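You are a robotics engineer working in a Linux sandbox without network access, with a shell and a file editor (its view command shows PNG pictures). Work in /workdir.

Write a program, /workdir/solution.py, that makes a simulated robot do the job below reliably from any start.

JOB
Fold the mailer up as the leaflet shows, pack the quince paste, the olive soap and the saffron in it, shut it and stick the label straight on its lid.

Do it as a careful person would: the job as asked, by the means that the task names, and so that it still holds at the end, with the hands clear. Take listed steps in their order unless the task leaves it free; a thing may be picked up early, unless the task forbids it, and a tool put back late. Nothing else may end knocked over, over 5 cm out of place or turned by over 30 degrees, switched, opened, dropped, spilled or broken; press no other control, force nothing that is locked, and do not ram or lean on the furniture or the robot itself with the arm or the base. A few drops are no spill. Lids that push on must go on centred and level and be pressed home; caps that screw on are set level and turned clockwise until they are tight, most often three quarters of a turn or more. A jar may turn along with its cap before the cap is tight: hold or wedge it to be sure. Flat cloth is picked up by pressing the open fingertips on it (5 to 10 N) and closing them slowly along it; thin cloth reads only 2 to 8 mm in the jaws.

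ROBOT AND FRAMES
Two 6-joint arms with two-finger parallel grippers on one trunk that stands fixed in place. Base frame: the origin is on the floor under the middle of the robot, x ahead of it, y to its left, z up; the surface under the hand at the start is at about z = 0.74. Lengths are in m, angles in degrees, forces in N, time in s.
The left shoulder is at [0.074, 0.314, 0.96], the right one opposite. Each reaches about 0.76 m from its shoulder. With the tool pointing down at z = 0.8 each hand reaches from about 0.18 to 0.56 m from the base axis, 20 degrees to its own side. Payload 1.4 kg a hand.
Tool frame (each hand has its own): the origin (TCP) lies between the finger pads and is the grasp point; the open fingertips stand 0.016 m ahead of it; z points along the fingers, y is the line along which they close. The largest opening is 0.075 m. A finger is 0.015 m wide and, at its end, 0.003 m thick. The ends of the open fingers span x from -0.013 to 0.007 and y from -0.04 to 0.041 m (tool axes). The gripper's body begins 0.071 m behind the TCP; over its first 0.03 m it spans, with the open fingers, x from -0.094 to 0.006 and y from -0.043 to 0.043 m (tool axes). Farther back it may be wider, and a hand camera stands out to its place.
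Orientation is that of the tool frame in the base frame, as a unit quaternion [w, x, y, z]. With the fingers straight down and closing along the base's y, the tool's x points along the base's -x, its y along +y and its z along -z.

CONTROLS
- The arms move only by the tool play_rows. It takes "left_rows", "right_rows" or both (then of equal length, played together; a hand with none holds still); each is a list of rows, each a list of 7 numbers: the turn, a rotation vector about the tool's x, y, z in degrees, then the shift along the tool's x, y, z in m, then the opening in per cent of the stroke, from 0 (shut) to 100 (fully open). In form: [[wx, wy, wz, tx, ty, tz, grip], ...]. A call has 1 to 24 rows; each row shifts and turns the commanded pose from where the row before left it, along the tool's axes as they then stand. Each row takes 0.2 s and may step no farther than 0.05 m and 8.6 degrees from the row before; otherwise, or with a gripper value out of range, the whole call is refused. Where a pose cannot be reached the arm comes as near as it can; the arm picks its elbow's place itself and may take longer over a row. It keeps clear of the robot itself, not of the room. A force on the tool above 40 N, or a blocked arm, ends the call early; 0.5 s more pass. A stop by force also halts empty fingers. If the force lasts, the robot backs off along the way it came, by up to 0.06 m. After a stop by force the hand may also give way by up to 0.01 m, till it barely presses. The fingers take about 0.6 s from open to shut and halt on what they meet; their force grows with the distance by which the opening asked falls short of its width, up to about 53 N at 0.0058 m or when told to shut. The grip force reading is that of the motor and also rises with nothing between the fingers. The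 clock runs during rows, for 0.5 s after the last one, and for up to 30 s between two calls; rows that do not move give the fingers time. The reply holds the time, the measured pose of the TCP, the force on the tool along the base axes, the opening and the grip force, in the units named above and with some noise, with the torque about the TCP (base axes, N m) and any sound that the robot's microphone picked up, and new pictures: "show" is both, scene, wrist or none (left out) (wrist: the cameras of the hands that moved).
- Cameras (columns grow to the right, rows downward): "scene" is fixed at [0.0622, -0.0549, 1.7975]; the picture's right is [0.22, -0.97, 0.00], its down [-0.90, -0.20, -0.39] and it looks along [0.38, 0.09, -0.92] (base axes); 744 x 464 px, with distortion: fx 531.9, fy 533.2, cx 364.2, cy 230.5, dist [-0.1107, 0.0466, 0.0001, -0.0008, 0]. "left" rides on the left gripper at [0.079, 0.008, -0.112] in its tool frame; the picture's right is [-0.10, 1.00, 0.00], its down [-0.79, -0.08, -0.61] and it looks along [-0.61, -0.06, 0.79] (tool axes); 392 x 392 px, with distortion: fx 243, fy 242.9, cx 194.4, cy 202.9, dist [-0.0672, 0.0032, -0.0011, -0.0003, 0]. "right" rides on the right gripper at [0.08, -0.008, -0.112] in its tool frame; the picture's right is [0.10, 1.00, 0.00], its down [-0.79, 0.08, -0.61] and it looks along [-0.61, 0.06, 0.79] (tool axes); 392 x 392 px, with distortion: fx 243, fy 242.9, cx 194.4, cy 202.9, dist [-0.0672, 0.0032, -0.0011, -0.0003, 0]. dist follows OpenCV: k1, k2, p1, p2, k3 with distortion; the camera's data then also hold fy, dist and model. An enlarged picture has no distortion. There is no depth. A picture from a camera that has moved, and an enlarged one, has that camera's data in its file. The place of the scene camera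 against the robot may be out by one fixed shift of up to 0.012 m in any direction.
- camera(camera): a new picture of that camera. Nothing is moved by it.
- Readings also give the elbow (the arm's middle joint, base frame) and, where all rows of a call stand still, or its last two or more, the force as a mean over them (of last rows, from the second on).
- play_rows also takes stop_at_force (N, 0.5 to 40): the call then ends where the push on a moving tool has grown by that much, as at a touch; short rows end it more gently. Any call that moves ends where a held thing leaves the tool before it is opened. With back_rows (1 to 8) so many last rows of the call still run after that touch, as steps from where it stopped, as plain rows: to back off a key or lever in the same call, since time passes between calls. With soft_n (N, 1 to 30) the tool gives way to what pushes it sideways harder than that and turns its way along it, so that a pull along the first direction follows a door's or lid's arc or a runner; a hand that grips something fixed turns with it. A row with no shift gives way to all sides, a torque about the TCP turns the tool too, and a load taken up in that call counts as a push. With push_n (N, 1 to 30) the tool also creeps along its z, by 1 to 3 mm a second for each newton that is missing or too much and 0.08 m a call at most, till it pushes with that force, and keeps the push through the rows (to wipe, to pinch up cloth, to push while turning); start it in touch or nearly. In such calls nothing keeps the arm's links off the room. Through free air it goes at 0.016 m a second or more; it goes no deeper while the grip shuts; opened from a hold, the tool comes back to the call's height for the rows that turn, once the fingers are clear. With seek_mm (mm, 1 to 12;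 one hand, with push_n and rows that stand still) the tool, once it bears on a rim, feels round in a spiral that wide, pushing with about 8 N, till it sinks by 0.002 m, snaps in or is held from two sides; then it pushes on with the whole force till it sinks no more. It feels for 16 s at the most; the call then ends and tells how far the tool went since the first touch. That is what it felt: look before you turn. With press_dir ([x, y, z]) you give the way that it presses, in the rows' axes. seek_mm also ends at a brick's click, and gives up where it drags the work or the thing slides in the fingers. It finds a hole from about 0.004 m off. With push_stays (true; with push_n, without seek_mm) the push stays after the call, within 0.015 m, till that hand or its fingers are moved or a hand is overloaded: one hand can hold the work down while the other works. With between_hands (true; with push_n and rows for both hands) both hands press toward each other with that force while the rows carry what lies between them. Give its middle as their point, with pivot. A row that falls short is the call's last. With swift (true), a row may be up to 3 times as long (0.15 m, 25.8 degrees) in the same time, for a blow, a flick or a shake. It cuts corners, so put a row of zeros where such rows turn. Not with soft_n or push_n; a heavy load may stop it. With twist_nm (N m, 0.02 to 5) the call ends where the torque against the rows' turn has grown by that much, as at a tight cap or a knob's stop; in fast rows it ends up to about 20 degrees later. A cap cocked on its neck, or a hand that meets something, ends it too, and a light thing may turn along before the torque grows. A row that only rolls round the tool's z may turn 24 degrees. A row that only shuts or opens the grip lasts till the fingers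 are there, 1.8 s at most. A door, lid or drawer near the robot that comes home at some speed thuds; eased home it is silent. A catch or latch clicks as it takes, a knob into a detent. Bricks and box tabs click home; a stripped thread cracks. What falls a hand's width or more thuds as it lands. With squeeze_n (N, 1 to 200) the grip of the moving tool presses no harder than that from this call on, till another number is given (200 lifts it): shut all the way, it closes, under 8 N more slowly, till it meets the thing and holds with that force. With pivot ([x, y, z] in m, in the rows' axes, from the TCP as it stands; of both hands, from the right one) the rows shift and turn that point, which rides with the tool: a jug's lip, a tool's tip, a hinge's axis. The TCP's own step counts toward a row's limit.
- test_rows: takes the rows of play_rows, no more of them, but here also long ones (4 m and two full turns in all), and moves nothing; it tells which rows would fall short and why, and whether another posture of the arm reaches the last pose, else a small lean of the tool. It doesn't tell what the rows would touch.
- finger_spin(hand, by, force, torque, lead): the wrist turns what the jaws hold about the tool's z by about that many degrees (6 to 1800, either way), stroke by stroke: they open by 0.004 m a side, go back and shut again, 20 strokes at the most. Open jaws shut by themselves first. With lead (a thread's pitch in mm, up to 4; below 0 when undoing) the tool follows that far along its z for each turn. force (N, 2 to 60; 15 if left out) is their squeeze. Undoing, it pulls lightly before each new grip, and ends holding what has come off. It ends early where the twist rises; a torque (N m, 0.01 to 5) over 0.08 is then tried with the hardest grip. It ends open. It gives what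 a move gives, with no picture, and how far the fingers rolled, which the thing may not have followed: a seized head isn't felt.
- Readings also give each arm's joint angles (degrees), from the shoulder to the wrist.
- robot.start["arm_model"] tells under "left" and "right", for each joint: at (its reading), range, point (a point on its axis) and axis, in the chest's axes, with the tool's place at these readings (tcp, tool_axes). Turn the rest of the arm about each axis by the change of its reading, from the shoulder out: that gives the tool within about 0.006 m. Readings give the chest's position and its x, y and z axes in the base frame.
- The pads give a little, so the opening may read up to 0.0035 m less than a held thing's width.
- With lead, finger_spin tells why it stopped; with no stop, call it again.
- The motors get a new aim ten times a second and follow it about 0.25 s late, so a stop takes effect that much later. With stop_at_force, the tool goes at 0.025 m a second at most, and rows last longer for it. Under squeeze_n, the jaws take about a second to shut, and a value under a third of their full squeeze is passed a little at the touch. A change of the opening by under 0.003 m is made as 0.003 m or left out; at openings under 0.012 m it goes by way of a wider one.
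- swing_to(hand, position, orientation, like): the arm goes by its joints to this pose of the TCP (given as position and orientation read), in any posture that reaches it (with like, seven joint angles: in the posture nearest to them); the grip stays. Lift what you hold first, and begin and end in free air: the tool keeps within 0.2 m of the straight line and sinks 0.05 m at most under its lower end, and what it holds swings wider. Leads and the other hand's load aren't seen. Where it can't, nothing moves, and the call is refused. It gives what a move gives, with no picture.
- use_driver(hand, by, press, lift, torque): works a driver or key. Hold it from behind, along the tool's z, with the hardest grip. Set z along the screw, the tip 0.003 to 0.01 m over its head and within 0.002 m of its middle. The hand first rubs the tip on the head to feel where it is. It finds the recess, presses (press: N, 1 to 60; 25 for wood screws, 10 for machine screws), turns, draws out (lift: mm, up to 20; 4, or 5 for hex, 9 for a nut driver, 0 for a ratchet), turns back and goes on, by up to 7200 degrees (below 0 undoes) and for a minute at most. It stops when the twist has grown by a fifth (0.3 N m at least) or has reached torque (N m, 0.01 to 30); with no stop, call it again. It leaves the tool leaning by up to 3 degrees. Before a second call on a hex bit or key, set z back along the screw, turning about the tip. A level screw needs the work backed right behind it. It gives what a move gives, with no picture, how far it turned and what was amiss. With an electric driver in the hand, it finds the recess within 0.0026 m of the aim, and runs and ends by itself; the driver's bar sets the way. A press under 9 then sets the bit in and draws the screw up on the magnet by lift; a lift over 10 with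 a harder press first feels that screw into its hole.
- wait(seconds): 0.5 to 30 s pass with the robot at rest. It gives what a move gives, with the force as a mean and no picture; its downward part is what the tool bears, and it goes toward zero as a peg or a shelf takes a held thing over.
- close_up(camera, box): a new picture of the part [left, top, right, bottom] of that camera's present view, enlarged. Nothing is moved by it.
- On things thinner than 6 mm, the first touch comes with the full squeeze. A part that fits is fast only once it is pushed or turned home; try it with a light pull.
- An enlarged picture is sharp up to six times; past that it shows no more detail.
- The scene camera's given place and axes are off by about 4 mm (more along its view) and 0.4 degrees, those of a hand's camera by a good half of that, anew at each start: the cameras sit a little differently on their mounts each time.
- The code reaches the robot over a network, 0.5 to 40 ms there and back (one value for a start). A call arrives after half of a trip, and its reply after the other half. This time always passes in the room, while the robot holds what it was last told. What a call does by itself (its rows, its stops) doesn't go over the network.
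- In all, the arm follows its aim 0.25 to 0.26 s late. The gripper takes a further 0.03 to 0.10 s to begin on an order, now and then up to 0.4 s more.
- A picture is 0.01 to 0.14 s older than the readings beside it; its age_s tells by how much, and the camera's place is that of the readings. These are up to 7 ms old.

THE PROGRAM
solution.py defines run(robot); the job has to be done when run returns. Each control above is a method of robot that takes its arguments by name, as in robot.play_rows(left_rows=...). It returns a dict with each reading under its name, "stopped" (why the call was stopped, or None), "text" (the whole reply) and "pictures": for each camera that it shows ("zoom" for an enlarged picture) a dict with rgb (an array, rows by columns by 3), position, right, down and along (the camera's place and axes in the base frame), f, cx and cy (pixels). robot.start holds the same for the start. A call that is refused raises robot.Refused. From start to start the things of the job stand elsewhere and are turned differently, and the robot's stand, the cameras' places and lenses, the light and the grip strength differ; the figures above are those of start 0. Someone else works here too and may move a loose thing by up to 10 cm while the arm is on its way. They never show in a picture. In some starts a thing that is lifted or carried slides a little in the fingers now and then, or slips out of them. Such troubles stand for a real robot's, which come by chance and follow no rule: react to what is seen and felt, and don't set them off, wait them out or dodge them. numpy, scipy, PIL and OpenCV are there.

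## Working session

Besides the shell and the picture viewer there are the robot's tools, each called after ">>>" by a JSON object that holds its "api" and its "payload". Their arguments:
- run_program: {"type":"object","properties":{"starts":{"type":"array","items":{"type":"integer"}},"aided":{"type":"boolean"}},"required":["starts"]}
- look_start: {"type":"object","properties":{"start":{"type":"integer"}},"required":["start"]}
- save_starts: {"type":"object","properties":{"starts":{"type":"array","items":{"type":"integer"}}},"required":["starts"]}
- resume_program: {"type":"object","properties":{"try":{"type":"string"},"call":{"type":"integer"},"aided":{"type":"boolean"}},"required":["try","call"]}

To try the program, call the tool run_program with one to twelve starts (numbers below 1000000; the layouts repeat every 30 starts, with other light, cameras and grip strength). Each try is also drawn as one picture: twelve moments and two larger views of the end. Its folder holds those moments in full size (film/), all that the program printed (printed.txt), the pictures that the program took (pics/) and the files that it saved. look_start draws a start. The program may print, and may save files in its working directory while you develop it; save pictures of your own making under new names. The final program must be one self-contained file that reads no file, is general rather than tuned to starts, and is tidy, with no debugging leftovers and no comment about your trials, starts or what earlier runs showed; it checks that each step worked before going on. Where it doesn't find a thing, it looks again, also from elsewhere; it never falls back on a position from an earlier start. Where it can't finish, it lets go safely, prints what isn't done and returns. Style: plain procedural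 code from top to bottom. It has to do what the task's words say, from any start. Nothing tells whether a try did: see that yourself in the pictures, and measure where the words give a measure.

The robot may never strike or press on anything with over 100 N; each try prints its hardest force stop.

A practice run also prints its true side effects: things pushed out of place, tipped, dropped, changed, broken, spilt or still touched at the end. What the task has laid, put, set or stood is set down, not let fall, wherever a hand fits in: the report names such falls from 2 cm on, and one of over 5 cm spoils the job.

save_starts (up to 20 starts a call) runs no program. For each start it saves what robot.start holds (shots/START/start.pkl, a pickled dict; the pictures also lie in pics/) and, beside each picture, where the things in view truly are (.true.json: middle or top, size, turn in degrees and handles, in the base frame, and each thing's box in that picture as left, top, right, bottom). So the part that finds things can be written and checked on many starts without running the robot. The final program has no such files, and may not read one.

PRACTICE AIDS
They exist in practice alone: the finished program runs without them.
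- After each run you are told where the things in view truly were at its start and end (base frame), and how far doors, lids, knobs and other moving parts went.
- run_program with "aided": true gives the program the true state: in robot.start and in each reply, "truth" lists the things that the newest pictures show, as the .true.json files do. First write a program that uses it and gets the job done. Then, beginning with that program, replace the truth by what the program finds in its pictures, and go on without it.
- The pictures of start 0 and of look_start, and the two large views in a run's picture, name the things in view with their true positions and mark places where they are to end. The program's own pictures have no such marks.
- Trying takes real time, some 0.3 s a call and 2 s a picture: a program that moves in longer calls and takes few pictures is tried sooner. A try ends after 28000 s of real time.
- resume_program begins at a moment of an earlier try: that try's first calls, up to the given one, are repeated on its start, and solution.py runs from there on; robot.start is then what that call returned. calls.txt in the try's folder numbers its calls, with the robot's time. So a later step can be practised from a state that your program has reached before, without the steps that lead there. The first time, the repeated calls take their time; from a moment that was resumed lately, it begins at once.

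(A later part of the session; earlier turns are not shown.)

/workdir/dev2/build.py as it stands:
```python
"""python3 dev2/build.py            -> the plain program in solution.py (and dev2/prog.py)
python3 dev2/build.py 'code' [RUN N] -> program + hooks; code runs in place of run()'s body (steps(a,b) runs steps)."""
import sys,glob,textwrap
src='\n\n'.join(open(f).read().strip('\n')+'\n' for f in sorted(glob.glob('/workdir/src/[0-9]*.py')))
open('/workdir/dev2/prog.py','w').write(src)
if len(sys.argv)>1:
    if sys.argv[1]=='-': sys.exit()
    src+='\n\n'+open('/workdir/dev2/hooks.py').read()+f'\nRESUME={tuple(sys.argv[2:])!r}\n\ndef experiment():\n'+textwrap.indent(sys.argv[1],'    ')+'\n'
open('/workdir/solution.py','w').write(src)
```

```bash
cd /workdir && cat src/6_fold.py
```

```text
# ---------------------------------------------------------------- laying the blank out

WORK_PLACES = [level(x, y, 0) for x in (0.41, 0.395) for y in (0.10, 0.08, 0.12)]
MOST_TURN = 48
ROOM = cv2.distanceTransform(1 - blank_mask(0, 0.4, 0.002), cv2.DIST_L2, 5) * 0.002
FINGERS = np.array([(x, y, -d) for d in np.arange(0, 0.07, 0.002) for x in np.linspace(0.006, -0.008 - 0.67 * d, 5)
                    for y in np.array([-1, 1]) * np.interp(d, [0, 0.03, 0.07], [0.003, 0.007, 0.022])])


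def room_round(M, obstacles):
    """How near the flat blank at M comes to the obstacles."""
    cells = apply(np.linalg.inv(M), obstacles)[:, 1::-1] / 0.002 + 200
    return ROOM[tuple(np.int32(np.clip(cells, 0, 400)).T)].min()


def next_place(home, obstacles):
    """Where one stroke should take the blank: on towards home, and clear of the obstacles."""
    def cost(goal):
        lack = sum(max(margin - room_round(M, obstacles), 0) for M in between(S["M"], goal, 5))
        distance, angle = apart(goal, home)
        return 4 * lack + distance * np.interp(angle, [10, 40], [1, 0.4]) + 0.003 * angle
    margin = np.clip(room_round(home, obstacles) - 0.002, 0.002, 0.02)
    yaw = yaw_of(S["M"])
    turns = np.clip(-yaw, -MOST_TURN, MOST_TURN) * np.array([1, 0.6, 0.3, 0])
    goals = [level(x, y, yaw + turn) for x in np.arange(0.32, 0.48, 0.015) for y in np.arange(0.0, 0.21, 0.02)
             for turn in turns]
    return min((goal for goal in goals if apart(S["M"], goal)[0] < 0.13), key=cost)


def drag(goal, force=8):
    """Slides and turns the blank with a fingertip of each hand pressed on it; as they slip, they turn farther."""
    start, turn = S["M"], np.clip(1.5 * yaw_of(np.linalg.inv(S["M"]) @ goal), -MOST_TURN, MOST_TURN)
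    goal = level(*goal[:2, 3], yaw_of(start) + turn)
    ahead, down, ways = np.clip(0.38 - min(start[0, 3], goal[0, 3]), 0, 0.05), [], []
    for hand in HANDS:
        spot = start[:3, :3].T @ rot(UP, 12 - turn / 2) @ [ahead, -0.095 * SIGN[hand], CARD / 2]
        points = np.array([apply(M, spot) for M in [start, *between(start, goal, 8)]])
        out = (points - shoulder(hand)) * [1, 1, 0]
        lean = max(0.1, 3 * (np.linalg.norm(out, axis=1).max() - 0.44))
        R = tool_axes(lean * unit(out.mean(0)) + 0.1 * SIGN[hand] * Y - UP, -X)
        down.append(resting(frame(R, points[0])))
        ways.append([(resting(frame(R, b)), force * (0.55 * start[:3, :3].T @ unit(b - a) - UP))
                     for a, b in zip(points, points[1:])])
    fly("left", *(raised(T, 0.04) for T in down), gap=0.0)
    go("left", *([T, (T, -force * UP)] for T in down))
    go("left", *ways, step=0.012, hold=2)
    go("left", *([aimed(hand), raised(aimed(hand), 0.04)] for hand in HANDS), step=0.02)
    park()


def lies_near(M, distance, angle):
    return np.all(np.less(apart(S["M"], M), (distance, angle)))


def lay_out():
    """Brings the blank to the work place, its lid to the left, and refines the arms' calibration there."""
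    obstacles = np.vstack([find_leaflet(), *(rim(*thing) for thing in S["things"].values())])
    home = min(WORK_PLACES, key=lambda M: apart(M, WORK_PLACES[0])[0] - 4 * min(room_round(M, obstacles), 0.014))
    find_blank()
    for _ in range(14):
        goal = next_place(home, obstacles)
        if lies_near(home, 0.015, 7) or lies_near(goal, 0.015, 7):
            break
        drag(goal)
        if find_blank() and lies_near(home, 0.03, 10):
            break
    require(lies_near(home, 0.03, 10), "the blank can't be brought to the work place")
    for hand in HANDS:
        sight(hand, VIEWS[3:])


# ---------------------------------------------------------------- the front and back walls

def press(hand, spot, pointing, force, via=(0, -0.02, 0.06), camera=-X):
    """Holds the card down with the shut fingers."""
    T = resting(at(spot, pointing, camera))
    fly(hand, shifted(T, via), gap=0.0)
    go(hand, [raised(T, 0.01), T, (raised(T, -0.001), -force * UP)], step=0.015)


def clear_of_body(hand, x):
    """This place across the blank, or one farther out if the blank lies so near that the arm would meet the robot."""
    return x + np.clip(0.395 + S[hand]["errors"][6] - S["M"][0, 3], 0, 0.04)


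def unpress(hand, via=(0, -0.02, 0.07)):
    T = aimed(hand)
    go(hand, [T, raised(T, 0.012), shifted(T, via)], step=0.025)


def against(name, angles, spot, R):
    """The pose in which the shut fingers just touch the panel's outer face at spot, and the way into that face."""
    F = panel_frames({**S["angles"], **angles})[name]
    points = FINGERS @ (F[:3, :3].T @ R).T + [*spot, 0]
    depth = max(p[2] for p in points if within(name, p)) + CARD / 2
    return S["M"] @ frame(R, apply(F, [*spot, -depth])), F[:3, 2]


def sweep(name, spot, keys, axes, step=8):
    """A way that pushes a panel round its crease; each key is its angle, the force and what `axes` takes."""
    keys, way = np.array(keys, float), []
    for a, b in zip(keys, keys[1:]):
        for angle, force, *attitude in np.linspace(a, b, int(abs(b[0] - a[0]) / step) + 2)[bool(way):]:
            T, inward = against(name, {name: angle}, spot, axes(*attitude))
            way.append((T, force * inward))
    return way


def break_crease(name, along, length, hand="left", angle=55):
    """Lifts a flat flap: one finger pins its crease, the other grips its edge, and the hand rolls over."""
    _, point, axis, _ = PANELS[name]
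    out, crease = np.cross(UP, axis), point + along * X
    pointing, arm = -UP - 0.05 * out, S[hand]
    inner = -np.sign(tool_axes(pointing, -X)[:, 1] @ out)

    def astride(gap, height):
        return finger(at(crease + (gap / 2 - 0.0005) * out + height * UP, pointing, -X), x=-0.001)

    def rolled(degrees):
        load = np.interp(degrees, [20, 45], [1, 0.55]) * (-22 * UP - out)
        return turned(astride(length, 0), crease - 0.002 * out, axis, degrees), load
    wide = min(length + 0.011, STROKE)
    fly(hand, astride(wide - 0.007, 0.03), gap=wide)
    arm["contact"] = np.array([-0.001, 0, 0])
    low = astride(wide - 0.007, 0)
    go(hand, [raised(low, 0.007), raised(low, 0.003), low, (low, -UP), (low, -12 * UP)])
    arm["contact"] = np.array([-0.001, inner * length / 4, 0])
    go(hand, (astride(length, 0), -14 * UP), gap=0.0, squeeze_n=8, hold=2)
    go(hand, rolled(0), squeeze_n=12, hold=2)
    arm["contact"] = np.array([-0.001, inner * (length / 2 + 0.002), 0])
    go(hand, [rolled(b) for b in (0, 3, 6, 9, 12, 14)])
    go(hand, [rolled(b) for b in (14, 14, 17, 20, 23, 26, 30, *np.linspace(35, angle, 4))], squeeze_n=18, hold=3)
    go(hand, turned(astride(length + 0.008, 0.003), crease, axis, angle), gap=STROKE, squeeze_n=200, hold=1)
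    arm["contact"] = np.zeros(3)
    fly(hand, turned(astride(length + 0.008, 0.06), crease, axis, angle / 2))
    stand_by()


def fold(name, usual, least, action, tries=3):
    """Does the action till the crease is seen to rest at the least angle; `usual` is where it is looked for."""
    for _ in range(tries):
        if S["angles"].setdefault(name, 0) < least or (name, least) not in S["worked"]:
            action()
            S["worked"].add((name, least))
            see({name: usual})
    require(S["angles"][name] >= least, f"the {name} doesn't stay folded")


def lift_flaps():
    """Leaves the front wall and the tuck flap standing off the table, so that a finger can get under them."""
    fold("front", 22, 15, lambda: break_crease("front", -0.045, 0.0643), tries=5)
    fold("tuck", 20, 14, lambda: break_crease("tuck", 0.0, 0.0589), tries=5)


def behind_back(radius, angle, force, inward=0.0, steep=0.55):
    """The left fingers at this radius and angle from the back wall's crease, pushing round it."""
    r = rot(X, angle) @ Y
    return at([0.02, 0.054, 0] + radius * r, [0.4, -0.75, -steep], -X), force * np.cross(X, r) - inward * r


def tuck_grip(back, tuck, radius=0.033, lid=0.0):
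    """The left hand's pose that pinches the tuck flap from its free edge."""
    F = panel_frames({"back": back, "lid": lid, "tuck": tuck})["tuck"]
    return S["M"] @ F @ frame(tool_axes([0.5, -0.87, 0], -X), [-0.015, 0.2237 + radius, 0])


def pinch_tuck():
    back, lid, tuck = (S["angles"].get(name, 0.0) for name in ("back", "lid", "tuck"))
    end = tuck_grip(back, 30, lid=lid)
    way = [frame(end[:3, :3], tuck_grip(back, tuck, radius, lid)[:3, 3]) for radius in (0.095, 0.07, 0.052)]
    fly("left", raised(way[0], 0.015), gap=0.026)
    go("left", [way[0], way[1], (way[2], NO_FORCE, 0.026), (end, NO_FORCE, 0.018)], hold=1)
    go("left", end, gap=0.0, squeeze_n=200, hold=1)
    require(opening("left") > 0.001, "the tuck flap is not between the fingers")


def raise_back():
    """Draws the tuck flap up and pulls the lid taut by it, so that only the back wall's crease gives."""
    def drawn(angle, pull=0.0, bend=0.0, gap=0.0):
        r = rot(X, angle) @ Y
        return tuck_grip(angle, np.interp(angle, [0, 60], [30, 5])), pull * r + bend * np.cross(X, r), gap
    start = max(S["angles"].get("back", 0.0) + 0.6 * S["angles"].get("lid", 0.0), 0.0)
    press("right", (-0.02, 0.022, CARD / 2), [0.05, 0.6, -0.8], 20)
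    pinch_tuck()
    arc = [drawn(angle, 5, 1.7) for angle in np.linspace(start + 12, 102, 10)]
    go("left", [drawn(start, 3), drawn(start + 4, 5, 0.5), *arc], (aimed("right"), -20 * UP - 2 * Y), step=0.016,
       hold=3)
    require(opening("left") > 0.001, "the tuck flap has left the fingers")
    go("left", [drawn(90, 1, 0.7), drawn(75, 0, 0.3), drawn(55)], step=0.025)
    go("left", [drawn(55, gap=0.02)] * 2 + [backed(drawn(55)[0], 0.045)], step=0.02)
    S["angles"].update(back=52, lid=0, tuck=15)


def crease_back():
    """Bends the back wall far over, so that it springs back to upright."""
    fly("left", behind_back(0.25, 33, 0, 0, 0.4)[0], gap=0.0)
    go("left", [behind_back(0.14, 28, 0, 0, 0.3), behind_back(0.054, 36, 0, 0, 0.3)], step=0.025)
    x = clear_of_body("right", -0.04)
    if S["right"]["push"].any():
        unpress("right", (0, -0.03, 0.02))
    else:
        fly("right", at([x, -0.06, 0.09], [0.45, 0.7, -0.63], -X))
    press("right", (x, -0.03, CARD / 2), [0.45, 0.7, -0.63], 14, (0, -0.005, 0.02))
    go("left", [behind_back(0.054, 80, 2.5, 1, 0.4), behind_back(0.054, 100, 4.5, 1, 0.55),
                *(behind_back(0.055, angle, 4.5, 1, 0.8) for angle in (115, 125, 132))])
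    go("left", [behind_back(0.057, 138, 8, 1, 0.8), behind_back(0.057, 147, 16, -2, 0.9)], (aimed("right"), -6 * UP),
       step=0.004, hold=3)
    for force in (20, 24, 28):
        go("left", behind_back(0.057, 150, force, -3, 0.9), hold=5)
        if fingertip("left")[2] < 0.027:
            break
    pause(4)
    go("left", [behind_back(0.055, angle, force, 0, 0.7)
                for angle, force in ((140, 4), (125, 2), (110, 1), (95, 0), (80, 0), (70, 0))], step=0.012)
    go("left", backed(aimed("left"), 0.08), step=0.03)
    unpress("right")
    stand_by()


def fold_back_wall():
    S["angles"] = {"back": 0, "lid": 0, **S["angles"]}
    if S["angles"]["back"] < 42:
        if S["angles"]["back"] + S["angles"]["lid"] < 8:
            lift_flaps()
        raise_back()
    crease_back()
    see({"back": 88, "lid": -12, "tuck": 15, "left back ear": -35, "right back ear": -35})
    require(S["angles"]["back"] > 65, "the back wall doesn't stay up")


def pass_the_lid():
    """Takes the left hand over the upright lid if it is behind it."""
    if fingertip("left")[1] > 0.12:
        fly("left", [at([-0.1, 0.22, 0.27], [0.5, -0.2, -0.8], -X), at([-0.1, -0.01, 0.25], [0.5, 0, -0.8], -X)])


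def push_front_wall(top=148):
    """Holds the floor down and bends the front wall far over, so that it springs back to upright."""
    def way(keys, step=8):
        return sweep("front", (0.05, -0.108), keys, lambda y, z: tool_axes([0.1, y, z], -X), step)
    start, steep, flat = S["angles"]["front"], (0.57, -0.82), (0.75, -0.66)
    pass_the_lid()
    press("left", (-0.035, 0.018, CARD / 2), [0.4, 0.08, -0.85], 22)
    rising = way([(start, 0, *steep), (start + 20, 3.5, *steep), (max(70, start + 30), 4.5, *steep),
                  (133, 4.5, *flat)], 6)
    fly("right", shifted(rising[0][0], [0, -0.015, 0.05]), gap=0.0)
    go("right", [shifted(rising[0][0], -0.014 * Y), rising[0][0]], step=0.012)
    go("right", rising)
    go("right", way([(133, 4.5, *flat), (140, 9, *flat), (top, 18, *flat)], 4), (aimed("left"), -10 * UP), hold=3)
    pause(3)
    go("right", way([(top, 14, *flat), (138, 4, *flat), (100, 0, *flat), (65, 0, *flat)], 15), step=0.012)
    go("right", backed(aimed("right"), 0.07), step=0.03)
    unpress("left", (0, -0.02, 0.1))
    fly("left", at([-0.13, -0.01, 0.26], [0.5, 0, -0.8], -X), standby("right"), hold=1)


def fold_front_wall():
    S["angles"].update({"left front ear": -28, "right front ear": -28})
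    fold("front", 86, 68, push_front_wall, tries=2)


# ---------------------------------------------------------------- holding and carrying the mailer

def pinch(hand, x=0.055, lean=0.6, wall=88, height=0.036):
    """Takes hold of the front wall, which the hand will keep at the angle `wall` once the mailer is set down."""
    s = SIGN[hand]

    def grip(angle):
        on_blank = frame(tool_axes([-s * lean, 1, 0], s * X), [s * x, -0.054 - height, 0])
        return panel_frames({"front": angle})["front"] @ on_blank
    loose = grip(S["angles"]["front"])
    fly(hand, shifted(S["M"] @ loose, [0, -0.007, 0.06]), gap=0.034)
    go(hand, S["M"] @ loose, step=0.015)
    go(hand, S["M"] @ loose, gap=0.0, squeeze_n=200, hold=1)
    require(opening(hand) > 0.001, "the front wall is not between the fingers")
    S["held"], S["angles"]["front"] = (hand, loose, grip(wall)), wall


def follow():
    """Takes the mailer's pose from the hand that holds it."""
    hand, _, firm = S["held"]
    T = pose(hand)
    yaw = yaw_of(T @ np.linalg.inv(firm))
    S["M"] = level(*(T[:3, 3] - rot(UP, yaw) @ firm[:3, 3])[:2], yaw)


def carry(goal, rise=0.01):
    """Carries the mailer just clear of the table and holds it down at the goal."""
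    hand, loose, firm = S["held"]
    way = [raised(M @ loose, rise) for M in [S["M"], *between(S["M"], goal, 8)]]
    down = [raised(goal @ loose, 0.004), goal @ loose, *((goal @ firm, -force * UP) for force in (1, 4, 8))]
    go(hand, [aimed(hand), *way, *down], step=0.015, turn=6, hold=1)
    require(opening(hand) > 0.001, "the mailer has left the fingers")
    follow()


def let_go():
    hand, _, firm = S["held"]
    go(hand, S["M"] @ firm)
    go(hand, aimed(hand), gap=0.019, hold=1)
    go(hand, backed(aimed(hand), 0.06), step=0.025)
    S["held"] = None


def hand_over(hand, goal, **grip):
    """Lets the mailer go, looks where it stands, takes it with this hand and sets it down at the goal."""
    if S["held"]:
        let_go()
    stand_by()
    see()
    pinch(hand, **grip)
    carry(goal)


def turn_to_robot():
    pass_the_lid()
    pinch("left", 0.045, 0.35)
    carry(level(0.42, 0.15, -98))


# ---------------------------------------------------------------- the ears and the side walls

def leaning(s, outward, back, camera):
    """Tool axes for the mailer's side s: the hand leans outward and to the back; camera is that one's bearing."""
    mirror = np.array([s, 1, 1])
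    return tool_axes(-mirror * [*np.tan(np.radians([outward, back])), 1], mirror * (rot(UP, camera) @ X))


def push_ear(hand, wall):
    """Bends an ear far in, so that it springs back to square."""
    s, name = SIGN[hand], f"{hand} {wall} ear"
    if wall == "back":
        spot, last = (0.124 * s, 0.071), 152 if S["latched"] else 164  # till a side holds the wall, it gives way
        keys = [(-58, 0, 50, -5, 272), (-40, 0, 50, -5, 272), (20, 2, 52, -10, 260), (45, 2.3, 48, -30, 250),
                (65, 2.5, 45, -38, 250), (100, 2.6, 38, -48, 250), (125, 2.7, 36, -50, 258), (last, 2.8, 30, -50, 268)]
    else:
        spot = 0.125 * s, -0.087
        keys = [(*key, 34, -7, 330) for key in ((-50, 0), (-32, 0), (20, 2), (65, 2.3), (110, 2.3), (150, 2.3))]
    back = [keys[-1], *((angle, 0, *attitude) for angle, _, *attitude in keys[-2::-1] if angle > 60)]
    way = sweep(name, spot, keys, lambda *attitude: leaning(s, *attitude))
    fly(hand, shifted(backed(way[0][0], 0.035), [0.01 * s, 0, 0.03]), gap=0.0)
    go(hand, way[0][0], step=0.02)
    go(hand, way, step=0.01, hold=6, feel=hand)
    pause(2)
    go(hand, sweep(name, spot, back, lambda *attitude: leaning(s, *attitude), 15), step=0.015)
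    go(hand, backed(aimed(hand), 0.06), step=0.03)
    fly(hand, standby(hand), hold=1)


def fold_ears(hand):
    ears = [f"{hand} {wall} ear" for wall in ("back", "front")]
    see({ear: S["angles"][ear] for ear in ears})
    for ear in ears:
        fold(ear, 87, 66, lambda: push_ear(hand, ear.split()[1]), tries=2)


def stand_back_wall_up(hand):
    """Draws the lid forward by its wing; the back wall has to be upright for a side to close over its ear."""
    s, start = SIGN[hand], np.clip(S["angles"]["back"] + S["angles"]["lid"] / 2 - 12, 60, 72)
    way = [against(f"{hand} wing", {"back": angle, "lid": -10}, (0.127 * s, 0.178), leaning(s, 54, -18, 284))[0]
           for angle in np.linspace(start, 90, 5)]
    fly(hand, shifted(way[0], [0.035 * s, 0, 0.02]), gap=0.0)
    go(hand, way, step=0.015, hold=1)
    go(hand, [way[0], shifted(way[0], [0.035 * s, 0, 0.02])], step=0.012)


def roll_side(hand):
    """Tips the mailer to get under its side flap, pushes that up, and rolls it in over the ears with open jaws."""
    s, (holder, _, firm) = SIGN[hand], S["held"]

    def tip(x, z, lean, force=(0, 0), gap=0.0, y=-0.008):
        R = leaning(s, lean, np.interp(lean, [15, 45], [-26, -15]), np.interp(lean, [40, 48], [270, 290]))
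        T = finger(S["M"] @ frame(R, [s * x, y, z]), y=-np.sign(R[0, 1]) * s * gap / 2)
        return T, np.array([s * force[0], 0, force[1]]), gap

    def circling(centre, radius, angle, lean, force, gap=0.0, back=0.0):
        c, d = cos_sin(angle)
        return tip(centre[0] + radius * c, centre[1] + radius * d, lean, (-force * d - back, force * c), gap)

    def rolled(angle, lean, back=4):
        radius = np.interp(angle, [160, 220], [0.04, 0.046])
        gap = (0.008 - radius * cos_sin(angle)[0]) / cos_sin(lean)[0]
        return circling((0.088, 0.067), radius, angle, lean, 4, min(gap, STROKE), back)

    def tipped(angle):
        return turned(S["M"] @ firm, -0.093 * s * X, -s * Y, angle), -6 * UP
    outer, top, inner = (S["angles"].setdefault(f"{hand} {part}", 0) for part in ("outer", "top", "inner"))
    rising = [((0.093, 0), 0.104, angle, lean, 1.2, gap) for angle, lean, gap in (
        (38, 48, 0), (50, 48, 0), (62, 48, 0), (72, 47, 0.03), (82, 45, 0.06), (92, 44, STROKE))]
    over = [((0.089, 0.067), 0.04, angle, 44, force, STROKE)
            for angle, force in ((105, 2), (120, 3), (135, 3.5), (150, 4))]
    fly(hand, tip(0.24, 0.046, 48, y=-0.022)[0], gap=0.0)
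    if top + inner > 70:
        rising = []
        over = [((0.088 + out, 0.067 + out / 3), 0.04, 162, 44, 0, gap, back)
                for out, gap, back in ((0.06, STROKE, 0), (0.03, STROKE, 0), *[(0, 0.064, 1)] * 4)]
        go(hand, [tip(0.2, 0.11, 46, gap=STROKE), circling(*over[0])], step=0.015)
    elif outer > 28:
        go(hand, tip(0.195, 0.025, 48), step=0.015)
    else:
        go(holder, [tipped(angle) for angle in (0, 5, 10, 16)], step=0.015, hold=1)
        require(pose(holder)[2, 3] > aimed(holder)[2, 3] - 0.006, "the mailer doesn't tip")
        go(hand, tip(0.198, 0.042, 48, y=-0.015), step=0.015)
        go(hand, [tip(0.194, 0.046, 48, (0, 0.5)), tip(0.192, 0.05, 48, (0, 1)), tip(0.19, 0.053, 48, (-0.5, 1.2)),
                  tip(0.187, 0.055, 48, (-0.5, 1.2))],
           [tipped(11), tipped(7), tipped(3), (S["M"] @ firm, s * X - 10 * UP)], step=0.003)
    follow()
    rising, over = ([circling(*key) for key in keys] for keys in (rising, over))
    go(hand, rising + over, (S["M"] @ firm, 2 * s * X - 11 * UP), step=0.006, feel=hand)
    go(hand, [rolled(*key) for key in (
        (162, 44, 1), (174, 42, 2), (186, 38, 3), (198, 31), (210, 24), (222, 16), (235, 8, 3))], step=0.005)


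def clicked(side):
    """Whether a click has been heard since the rolling of this side began."""
    return S["clicks"] > S[side].get("clicks", np.inf)


def latch_side(hand):
    """Squeezes the rolled side upright, then draws it down in a light grip till its tabs click into their slots."""
    s = SIGN[hand]

    def jaws(z, force, gap, lean=0):
        place = [s * (0.0947 - max(gap, 0.01) / 2), -0.008, z]
        return S["M"] @ frame(leaning(s, lean, -26, 270), place), -s * X * (gap > 0.015) - force * UP, gap
    go(hand, jaws(0.014, 2, 0.037), (aimed(OTHER[hand]), -12 * UP), step=0.004, hold=1, squeeze_n=200)
    pause(3)
    moves = [([jaws(0.015, -0.5, gap)], 200) for gap in np.arange(0.0305, 0.014, -0.0031)]
    for lean in (0, -8) * 7:
        moves += [([jaws(0.017, 0, 0)] * 3, 200), ([jaws(0.017, 0, 0.014)] * 2 + [jaws(0.034, 0, 0.014)], 200),
                  ([jaws(0.034, 0, 0)] * 4 + [jaws(0.034, 4, 0), jaws(0.018, 5, 0, lean)], 4)]
    for way, squeeze in moves:
        if not clicked(hand) and opening(hand) > 0.004:
            go(hand, way, step=0.003, hold=1, squeeze_n=squeeze)
    free = jaws(0.02, 0, 0)[0]
    go(hand, [(free, NO_FORCE, 0.026)] * 3 + [raised(free, 0.072)], step=0.025, squeeze_n=200)
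    fly(hand, standby(hand), hold=1)
    require(clicked(hand), f"the {hand} side's tabs don't click")


def fold_side(hand, goal, **grip):
    """Folds the ears of one side in and rolls the side over them, while the other hand holds the mailer at the goal."""
    if not clicked(hand):
        hand_over(OTHER[hand], goal, **grip)
        if S["angles"].get(f"{hand} outer", 0) < 28:
            fold_ears(hand)
        stand_back_wall_up(hand)
        S[hand]["clicks"] = S["clicks"]
        roll_side(hand)
        S["angles"].update({f"{hand} outer": 52, f"{hand} top": 54, f"{hand} inner": 62})
        latch_side(hand)
    S["latched"].append(hand)
    S["angles"].update({"back": 90, "front": 90, f"{hand} front ear": 90, f"{hand} back ear": 90,
                        f"{hand} outer": 90, f"{hand} top": 80, f"{hand} inner": 99})


def fold_right_side():
    fold_side("right", level(0.42, 0.15, -98))


def fold_left_side():
    fold_side("left", level(0.42, 0.11, -86), x=0.045, wall=90)
```

```bash
cd /workdir && cat src/7_close.py src/8_run.py
```

```text
# ---------------------------------------------------------------- packing and shutting

LID_HINGE = np.array([0.053, 0.065])
LID_LENGTH = 0.1047
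BOX = (0.19, 0.115, 0.066)


def pack_cartons():
    """The quince paste pushes the soap over to the left, and the saffron pushes both."""
    hand_over("right", level(0.40, 0.12, -112), x=0.045, wall=90)
    let_go()
    park()
    for name, xs in zip(CARTONS, ((-0.032, -0.032, -0.032), (0.026, 0.026, 0.006), (0.048, 0.056, 0.044))):
        if not inside(name):
            S["things"].update(mailer=(S["M"], BOX), lid=(S["M"] @ shift(0.075 * Y), (0.28, 0.04, 0.23)))
            pack(name, xs)


def lid_frame(panel, **angles):
    """Where the flat blank's frame lies for the lid or a flap of it, the back wall being upright."""
    return S["M"] @ panel_frames({**S["angles"], "back": 91, **angles})[panel]


def wing_axes(hand):
    s, (c, d) = SIGN[hand], cos_sin(50)
    return tool_axes([-s * d, -c, 0], s * X)


def break_wing(hand):
    """Pinches a wing and rolls it in: while its crease is whole, a push would rather bend the lid."""
    wing = f"{hand} wing"

    def grip(angle):
        return lid_frame(wing, **{wing: angle}) @ frame(wing_axes(hand), [0.114 * SIGN[hand], 0.17, 0])
    start = S["angles"][wing]
    fly(hand, backed(grip(start), 0.06), gap=0.036)
    go(hand, grip(start), step=0.02)
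    go(hand, grip(start), gap=0.0, squeeze_n=200, hold=1)
    require(opening(hand) > 0.001, f"the {wing} is not between the fingers")
    go(hand, [grip(angle) for angle in np.linspace(start, 72, 7)[1:]], turn=6, hold=3)
    go(hand, [grip(55), grip(38)], turn=7)
    go(hand, [(grip(38), NO_FORCE, 0.03)] * 2 + [backed(grip(38), 0.055)], step=0.02)


def push_wing(hand):
    """Pushes a wing in with one finger and squeezes it flat on the lid, so that it springs back to square."""
    s, held, lid, R = SIGN[hand], aimed(OTHER[hand]), lid_frame("lid"), wing_axes(hand)

    def tip(angle, gap, force=0.0):
        (c, d), radius = cos_sin(angle), np.interp(angle, [60, 110], [0.034, 0.042])
        depth = radius * d + np.interp(angle, [0, 20, 50, 90, 140], [-0.005, 0.004, 0.002, 0.001, 0.004])
        point = [s * (0.0865 + radius * c + 0.0015 * d), np.interp(angle, [40, 80], [0.166, 0.176]), depth - gap / 2]
        return lid @ frame(R, point), S["M"][:3, :3].T @ lid[:3, :3] @ [-s * force * d, 0, force * c], gap
    if S["angles"][f"{hand} wing"] < 25:
        break_wing(hand)
    start = tip(0, 0.03)[0]
    fly(hand, shifted(backed(start, 0.03), [0.01 * s, 0, 0.02]), gap=0.03)
    go(hand, start, (held, -16 * UP), step=0.02)
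    go(hand, [tip(25, 0.045), tip(45, 0.06, 0.8), tip(58, 0.07, 1.4),
              *(tip(angle, 0.07, 2) for angle in (72, 85, 100, 115, 130))], feel=hand)
    go(hand, [tip(140, 0.056, 1.5), (lid @ frame(R, [0.046 * s, 0.178, 0.005]), -s * X, 0.0)], step=0.003, hold=3,
       squeeze_n=200)
    pause(3)
    go(hand, [tip(140, 0.056)] + [tip(angle, 0.07) for angle in (120, 100, 80)])
    go(hand, shifted(backed(aimed(hand), 0.04), [0.02 * s, 0, 0.02]), (held, -8 * UP), step=0.03)
    fly(hand, standby(hand), gap=0.0, hold=1)


def fold_wings():
    for hand, goal, grip in (("left", level(0.41, 0.07, -78), dict(x=0.045)),
                             ("right", level(0.41, 0.10, -98), dict(x=0.04, lean=1.1, height=0.045))):
        if S["angles"].get(f"{hand} wing", 0) < 86:
            hand_over(OTHER[hand], goal, wall=89.5, **grip)
            see()
            fold(f"{hand} wing", 98, 86, lambda: push_wing(hand), tries=2)


def on_tuck(lid, tuck, x=0.04, radius=0.038):
    """The right hand's pose that pinches the tuck flap from its right corner."""
    c, d = cos_sin(42)
    return lid_frame("tuck", lid=lid, tuck=tuck) @ frame(tool_axes([-d, -c, 0], X), [x, 0.2237 + radius, 0])


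def bend_tuck():
    """Pinches the tuck flap and rolls it in past square; the right hand keeps it there."""
    lid, tuck = S["angles"]["lid"], S["angles"]["tuck"] + 3
    start = on_tuck(lid, tuck)
    fly("right", backed(start, 0.07), gap=0.052)
    go("right", start, step=0.02)
    go("right", start, gap=0.0, squeeze_n=200, hold=1)
    require(opening("right") > 0.001, "the tuck flap is not between the fingers")
    go("right", [(on_tuck(np.interp(t, [0, 0.7], [lid, -21]), tuck + t * (108 - tuck)),
                  min(3 * t, 1) * (2 * Y - 6 * UP)) for t in np.linspace(0, 1, 13)[1:]], step=0.01, turn=6)


def ridge_axes(lid):
    return leaning(-1, 45, np.interp(lid, [-20, 0, 25, 50, 62, 80, 90], [10, 7, -6, -22, -25, 0, 5]), 0)


def astride_ridge(lid, tuck, radius, force, extra=0.0):
    """The left jaws over the ridge of lid and tuck flap: one finger on the flap at this radius, one behind the lid."""
    m, n, R = np.array(cos_sin(lid)), np.array(cos_sin(lid + tuck)), ridge_axes(lid)
    p = LID_HINGE + LID_LENGTH * np.array([-m[1], m[0]]) + radius * np.array([-n[1], n[0]]) + CARD / 2 * n
    gap = min(((LID_HINGE - p) @ m + CARD / 2) / abs(R[1:, 1] @ m) + extra, STROKE)
    return finger(S["M"] @ frame(R, [-0.012, *p]), 0.006, -np.sign(R[1, 1]) * gap / 2), np.array([0, *force]), gap


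def on_lid(lid, force, gap=0.044):
    """The left hand's rear finger on the lid near the ridge."""
    m, R = np.array(cos_sin(lid)), ridge_axes(lid)
    p = LID_HINGE + (LID_LENGTH - 0.033) * np.array([-m[1], m[0]]) + CARD / 2 * m
    return finger(S["M"] @ frame(R, [-0.012, *p]), 0.006, np.sign(R[1, 1]) * gap / 2), -force * UP, gap


def take_over_tuck():
    """The left jaws come down over the ridge and keep the flap bent, and the right hand leaves."""
    first = astride_ridge(-17, 106, 0.047, (0, 0), 0.016)
    fly("left", [S["M"] @ frame(leaning(-1, 40, -12, 0), [-0.1, -0.02, 0.2]), shifted(first[0], [-0.03, 0, 0.025])],
        gap=0.068)
    go("left", [first, astride_ridge(-17, 110, 0.047, (0.2, -4), 0.008)])
    go("right", aimed("right"))
    go("right", aimed("right"), gap=0.012, hold=1)
    go("right", [on_tuck(-21, 105, 0.05, 0.07), on_tuck(-21, 95, 0.08, 0.085)], step=0.015)
    fly("right", standby("right"))


def lower_lid():
    """Swings the lid down till the tuck flap is inside the front wall."""
    go("left", [astride_ridge(*key) for key in (
        (-10, 114, 0.047, (0.5, -4.8), 0.002), (0, 114, 0.047, (0.6, -4.6)), (12, 114, 0.047, (0.6, -4.5)),
        (25, 114, 0.047, (1, -4.5)), (38, 114, 0.047, (1.2, -4.2), -0.002), (50, 114, 0.047, (1.5, -4), -0.003),
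        (56, 114, 0.046, (1.5, -4), -0.003), (63, 114, 0.044, (1.5, -4.2), -0.003))], step=0.005, hold=1)
    require((pose("left") - aimed("left"))[2, 3] < 0.016, "the lid doesn't come down")
    go("left", [on_lid(72, 4.5), on_lid(80, 4.5), on_lid(90, 5)], step=0.004)


def press_lid():
    """Presses the lid home; while it stops short, it is worked to either side in turn."""
    home, _, gap = on_lid(90, 0)
    for sideways in (0, 3, -3, 4, -4, 5, -5, 5, -5):
        go("left", [(home, -4 * UP, gap), (home, sideways * X - 10 * UP, gap)], hold=5)
        if pose("left")[2, 3] < home[2, 3] + 0.003:
            break
        go("left", [(home, -2 * UP, gap), raised(home, 0.016)])
    go("left", [aimed("left"), raised(home, 0.02), shifted(home, [0, -0.02, 0.09])])


def shut_lid():
    if S["angles"]["lid"] > 70:
        fly("left", shifted(on_lid(75, 0)[0], [0, -0.02, 0.06]), gap=0.044)
        go("left", on_lid(75, 0))
    else:
        if S["held"] and S["held"][0] == "left":
            carry(level(0.41, 0.10, -90))
        else:
            hand_over("left", level(0.41, 0.10, -90), x=0.04, lean=1.1, wall=89.5, height=0.045)
        see()
        bend_tuck()
        let_go()
        take_over_tuck()
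        lower_lid()
    press_lid()
    stand_by()
    S["angles"]["tuck"] = 88
    see({"lid": 88})
    require(S["angles"]["lid"] > 86, "the lid doesn't stay shut")
    S["things"]["mailer"] = S["M"], BOX
    S["things"].pop("lid", None)


# ---------------------------------------------------------------- the label

LABEL_PLACE = np.array([0.017, 0.0, 0.064])


def label_grip(pitch, turn):
    """The hand's pose on the label's free end, in the label's frame; it is pitched, then turned in the jaws' plane."""
    return frame(rot(X, -pitch) @ rot(UP, turn) @ tool_axes(Y, X), [0, -0.029, 0.003])


def laying(turn, slope, pitch, height=0.0):
    """The hand's pose with the label's far end over its place on the lid and its near end raised by the slope."""
    far = LABEL_PLACE + [0, 0.0435, height]
    return S["M"] @ frame(label_grip(pitch, turn)[:3, :3], far + rot(X, -slope) @ (-0.071 * Y))


def label_near(L, least):
    """The label's pose if the scene camera shows that share of it near L, else None."""
    seen = fit_thing("label", scene_of(apply(L, corners(SIZES["label"])), 0.04), L, least)
    return seen and seen[0]


def take_label():
    """Pinches the end that overhangs the feeder and peels the label off; returns the hand's turn on it."""
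    L = find("label")
    grips = [(pitch, turn) for pitch in (30, 40, 50) for turn in (-15, 0, -25, 15)]

    def awkwardness(grip):
        way = [L @ shift([0, -back, up]) @ label_grip(*grip)
               for back, up in ((0.02, 0.1), (0.03, 0.03), (0, 0), (0, 0.11))]
        miss = max(best_joints("right", T)[1] for T in (*way, laying(grip[1], 30, 30, 0.05), laying(grip[1], 8, 26)))
        elbow = best_joints("right", way[2])[0][2]
        return max(miss, 0.2), not fits("right", way[2], 0.03, but=["label", "feeder"]), -min(elbow, 35)
    pitch, turn = min(grips, key=awkwardness)

    def moved(back, up):
        return L @ shift([0, -back, up]) @ label_grip(pitch, turn)
    fly("right", [moved(0.02, 0.1), moved(0.03, 0.03)], gap=0.034)
    go("right", [moved(0.022, 0), moved(0, 0)], step=0.01, hold=6, feel="right")
    stay("right", 0.0, squeeze_n=15, hold=2)
    go("right", [moved(-0.003, 0.012), moved(-0.008, 0.03), moved(-0.01, 0.055)], step=0.004)
    go("right", moved(0, 0.11), step=0.015)
    fly("right", laying(turn, 30, 30, 0.05), hold=3)
    require(label_near(L, 0.75) is None, "the label stays on its feeder")
    return turn


def undoing_slip(turn):
    """The move that makes up for it if the label, which droops from the fingers, has clearly slid in them."""
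    due = raised(pose("right") @ np.linalg.inv(label_grip(0, turn)) @ hinge(-0.029 * Y, X, -6), 0.002)
    flat, seen = level(*due[:2, 3], yaw_of(due)), label_near(due, 0.55)
    slip = np.eye(4) if seen is None else np.linalg.inv(flat) @ seen
    slid = np.array([*slip[:2, 3], yaw_of(slip)])
    mend = -slid * (np.abs(slid) > (0.008, 0.004, 4)) * (1, 0.6, 1)
    return flat @ level(*mend, 0) @ np.linalg.inv(flat)


def lay_label(turn):
    """Lays the label down from its far end on; the left hand keeps it there while the right slides off the glue."""
    down = [laying(turn, 30, 30, 0.025)] * 4 + [laying(turn, slope, max(slope, 26)) for slope in (30, 20, 12, 8)]
    go("right", list(undoing_slip(turn) @ down), step=0.004, hold=1, feel="right")
    press("left", LABEL_PLACE + 0.016 * Y, [0.6, -0.25, -0.8], 7, (0, 0, 0.04), camera=0.3 * Y - X)
    end = aimed("right")
    go("right", end, gap=0.006, hold=2)
    go("right", [shifted(end, [0, -0.016, 0.002]), shifted(end, [0, -0.026, 0.004])], step=0.004)
    unpress("left", (-0.05, 0.02, 0.04))
    go("right", [shifted(end, [0.01, -0.028, 0.025]), shifted(end, [0.1, -0.01, 0.06])], step=0.02)
    fly("right", parked("right"))


def press_label():
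    """Dabs the label down along its whole length."""
    def over(y, height):
        return finger(at(LABEL_PLACE + [0, y, height], [0.05, 0.25, -1], -Y), x=0.006)
    fly("left", over(0.012, 0.02), gap=0.03)
    for y in (0.012, -0.001, -0.013, -0.025, -0.037, 0.025, 0.037):
        dab = [(over(y, -0.001), -8 * UP)] * 3
        go("left", [over(y, 0.008), over(y, 0.002), over(y, 0), *dab, over(y, 0), over(y, 0.008)], step=0.012)
    go("left", over(0, 0.05), step=0.02)
    park()


def stick_label():
    place = S["M"] @ shift(LABEL_PLACE)
    park()
    if label_near(place, 0.6) is None:
        lay_label(take_label())
    press_label()
    seen = label_near(place, 0.6)
    if seen is None:
        fly("left", standby("left"), hold=1)
        seen, _ = fit_thing("label", snapshot("left"), place, 0.6) or (None, None)
        park()
    require(seen is not None, "the label is not on the lid")
    require(apart(seen, place)[1] < 6, "the label is askew")


# ---------------------------------------------------------------- the job

STEPS = [(survey, "find the mailer"),
         (clear_table, "clear the place of work"),
         (lay_out, "lay the blank out"),
         (lift_flaps, "break the first creases"),
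         (fold_back_wall, "fold the back wall"),
         (fold_front_wall, "fold the front wall"),
         (turn_to_robot, "turn the mailer"),
         (fold_right_side, "fold the right side"),
         (fold_left_side, "fold the left side"),
         (pack_cartons, "pack the cartons"),
         (fold_wings, "fold the wings"),
         (shut_lid, "shut the lid"),
         (stick_label, "stick the label on")]


def retreat(hand):
    """Brings a hand up over the mailer's height and out to its own side."""
    T = aimed(hand)
    spot = np.clip(T[:2, 3], (0.27, -0.4), (0.42, 0.5))
    highs = [frame(P[:3, :3], [*spot, TABLE + height])
             for height in (0.27, 0.23, 0.19) for P in (T, standby(hand), parked(hand))]
    fly(hand, [high for high in highs if best_joints(hand, high)[1] < 1][:1] + [parked(hand)], hold=1)


def withdraw():
    """Takes all force off, lets go of everything and brings the hands well clear of the mailer."""
    if S["load"]:
        put_back(S["load"])
    for hand in sorted(HANDS, key=lambda hand: bool(S["held"]) and hand == S["held"][0]):
        T, gap = pose(hand), min(opening(hand) + 0.014, STROKE)
        start_afresh(hand)
        for move in (lambda: settle(hand), lambda: go(hand, T, gap=gap, hold=2, squeeze_n=200),
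                     lambda: go(hand, backed(T, 0.06), step=0.015), lambda: retreat(hand)):
            try:
                move()
            except Trouble as trouble:
                print(f"The {hand} hand is hindered: {trouble}.")
    S.update(held=None, load=None)


def take_stock():
    """Looks afresh at a mailer that is partly folded."""
    if S["angles"]:
        stand_by()
        see({name: S["angles"][name] for name in loose_creases()})


def attempt(step, tries=3):
    """Runs a step, and again from where things stand if it fails; tells whether it is done."""
    for again in range(tries):
        try:
            if again:
                take_stock()
            step()
            return True
        except Trouble as trouble:
            print(f"Trouble: {trouble}.")
            withdraw()
    return False


def run(robot):
    begin(robot)
    for k, (step, _) in enumerate(STEPS):
        if not attempt(step):
            print(f"Not done: {', '.join(name for _, name in STEPS[k:])}.")
            return
    print("The mailer is folded, packed, shut and labelled.")
```

```bash
cd /workdir && cp -r src src_133 && python3 dev2/build.py && python3 -m py_compile solution.py && grep -nE "truth|open\(|pickle|import |sleep" solution.py; wc solution.py; md5sum solution.py
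```

```text
6:import itertools
7:import re
9:import cv2
10:import numpy as np
11:from scipy.optimize import least_squares
12:from scipy.spatial.transform import Rotation
  2200  13317 101019 solution.py
97a473930a191ee05797bee976076b93  solution.py
```

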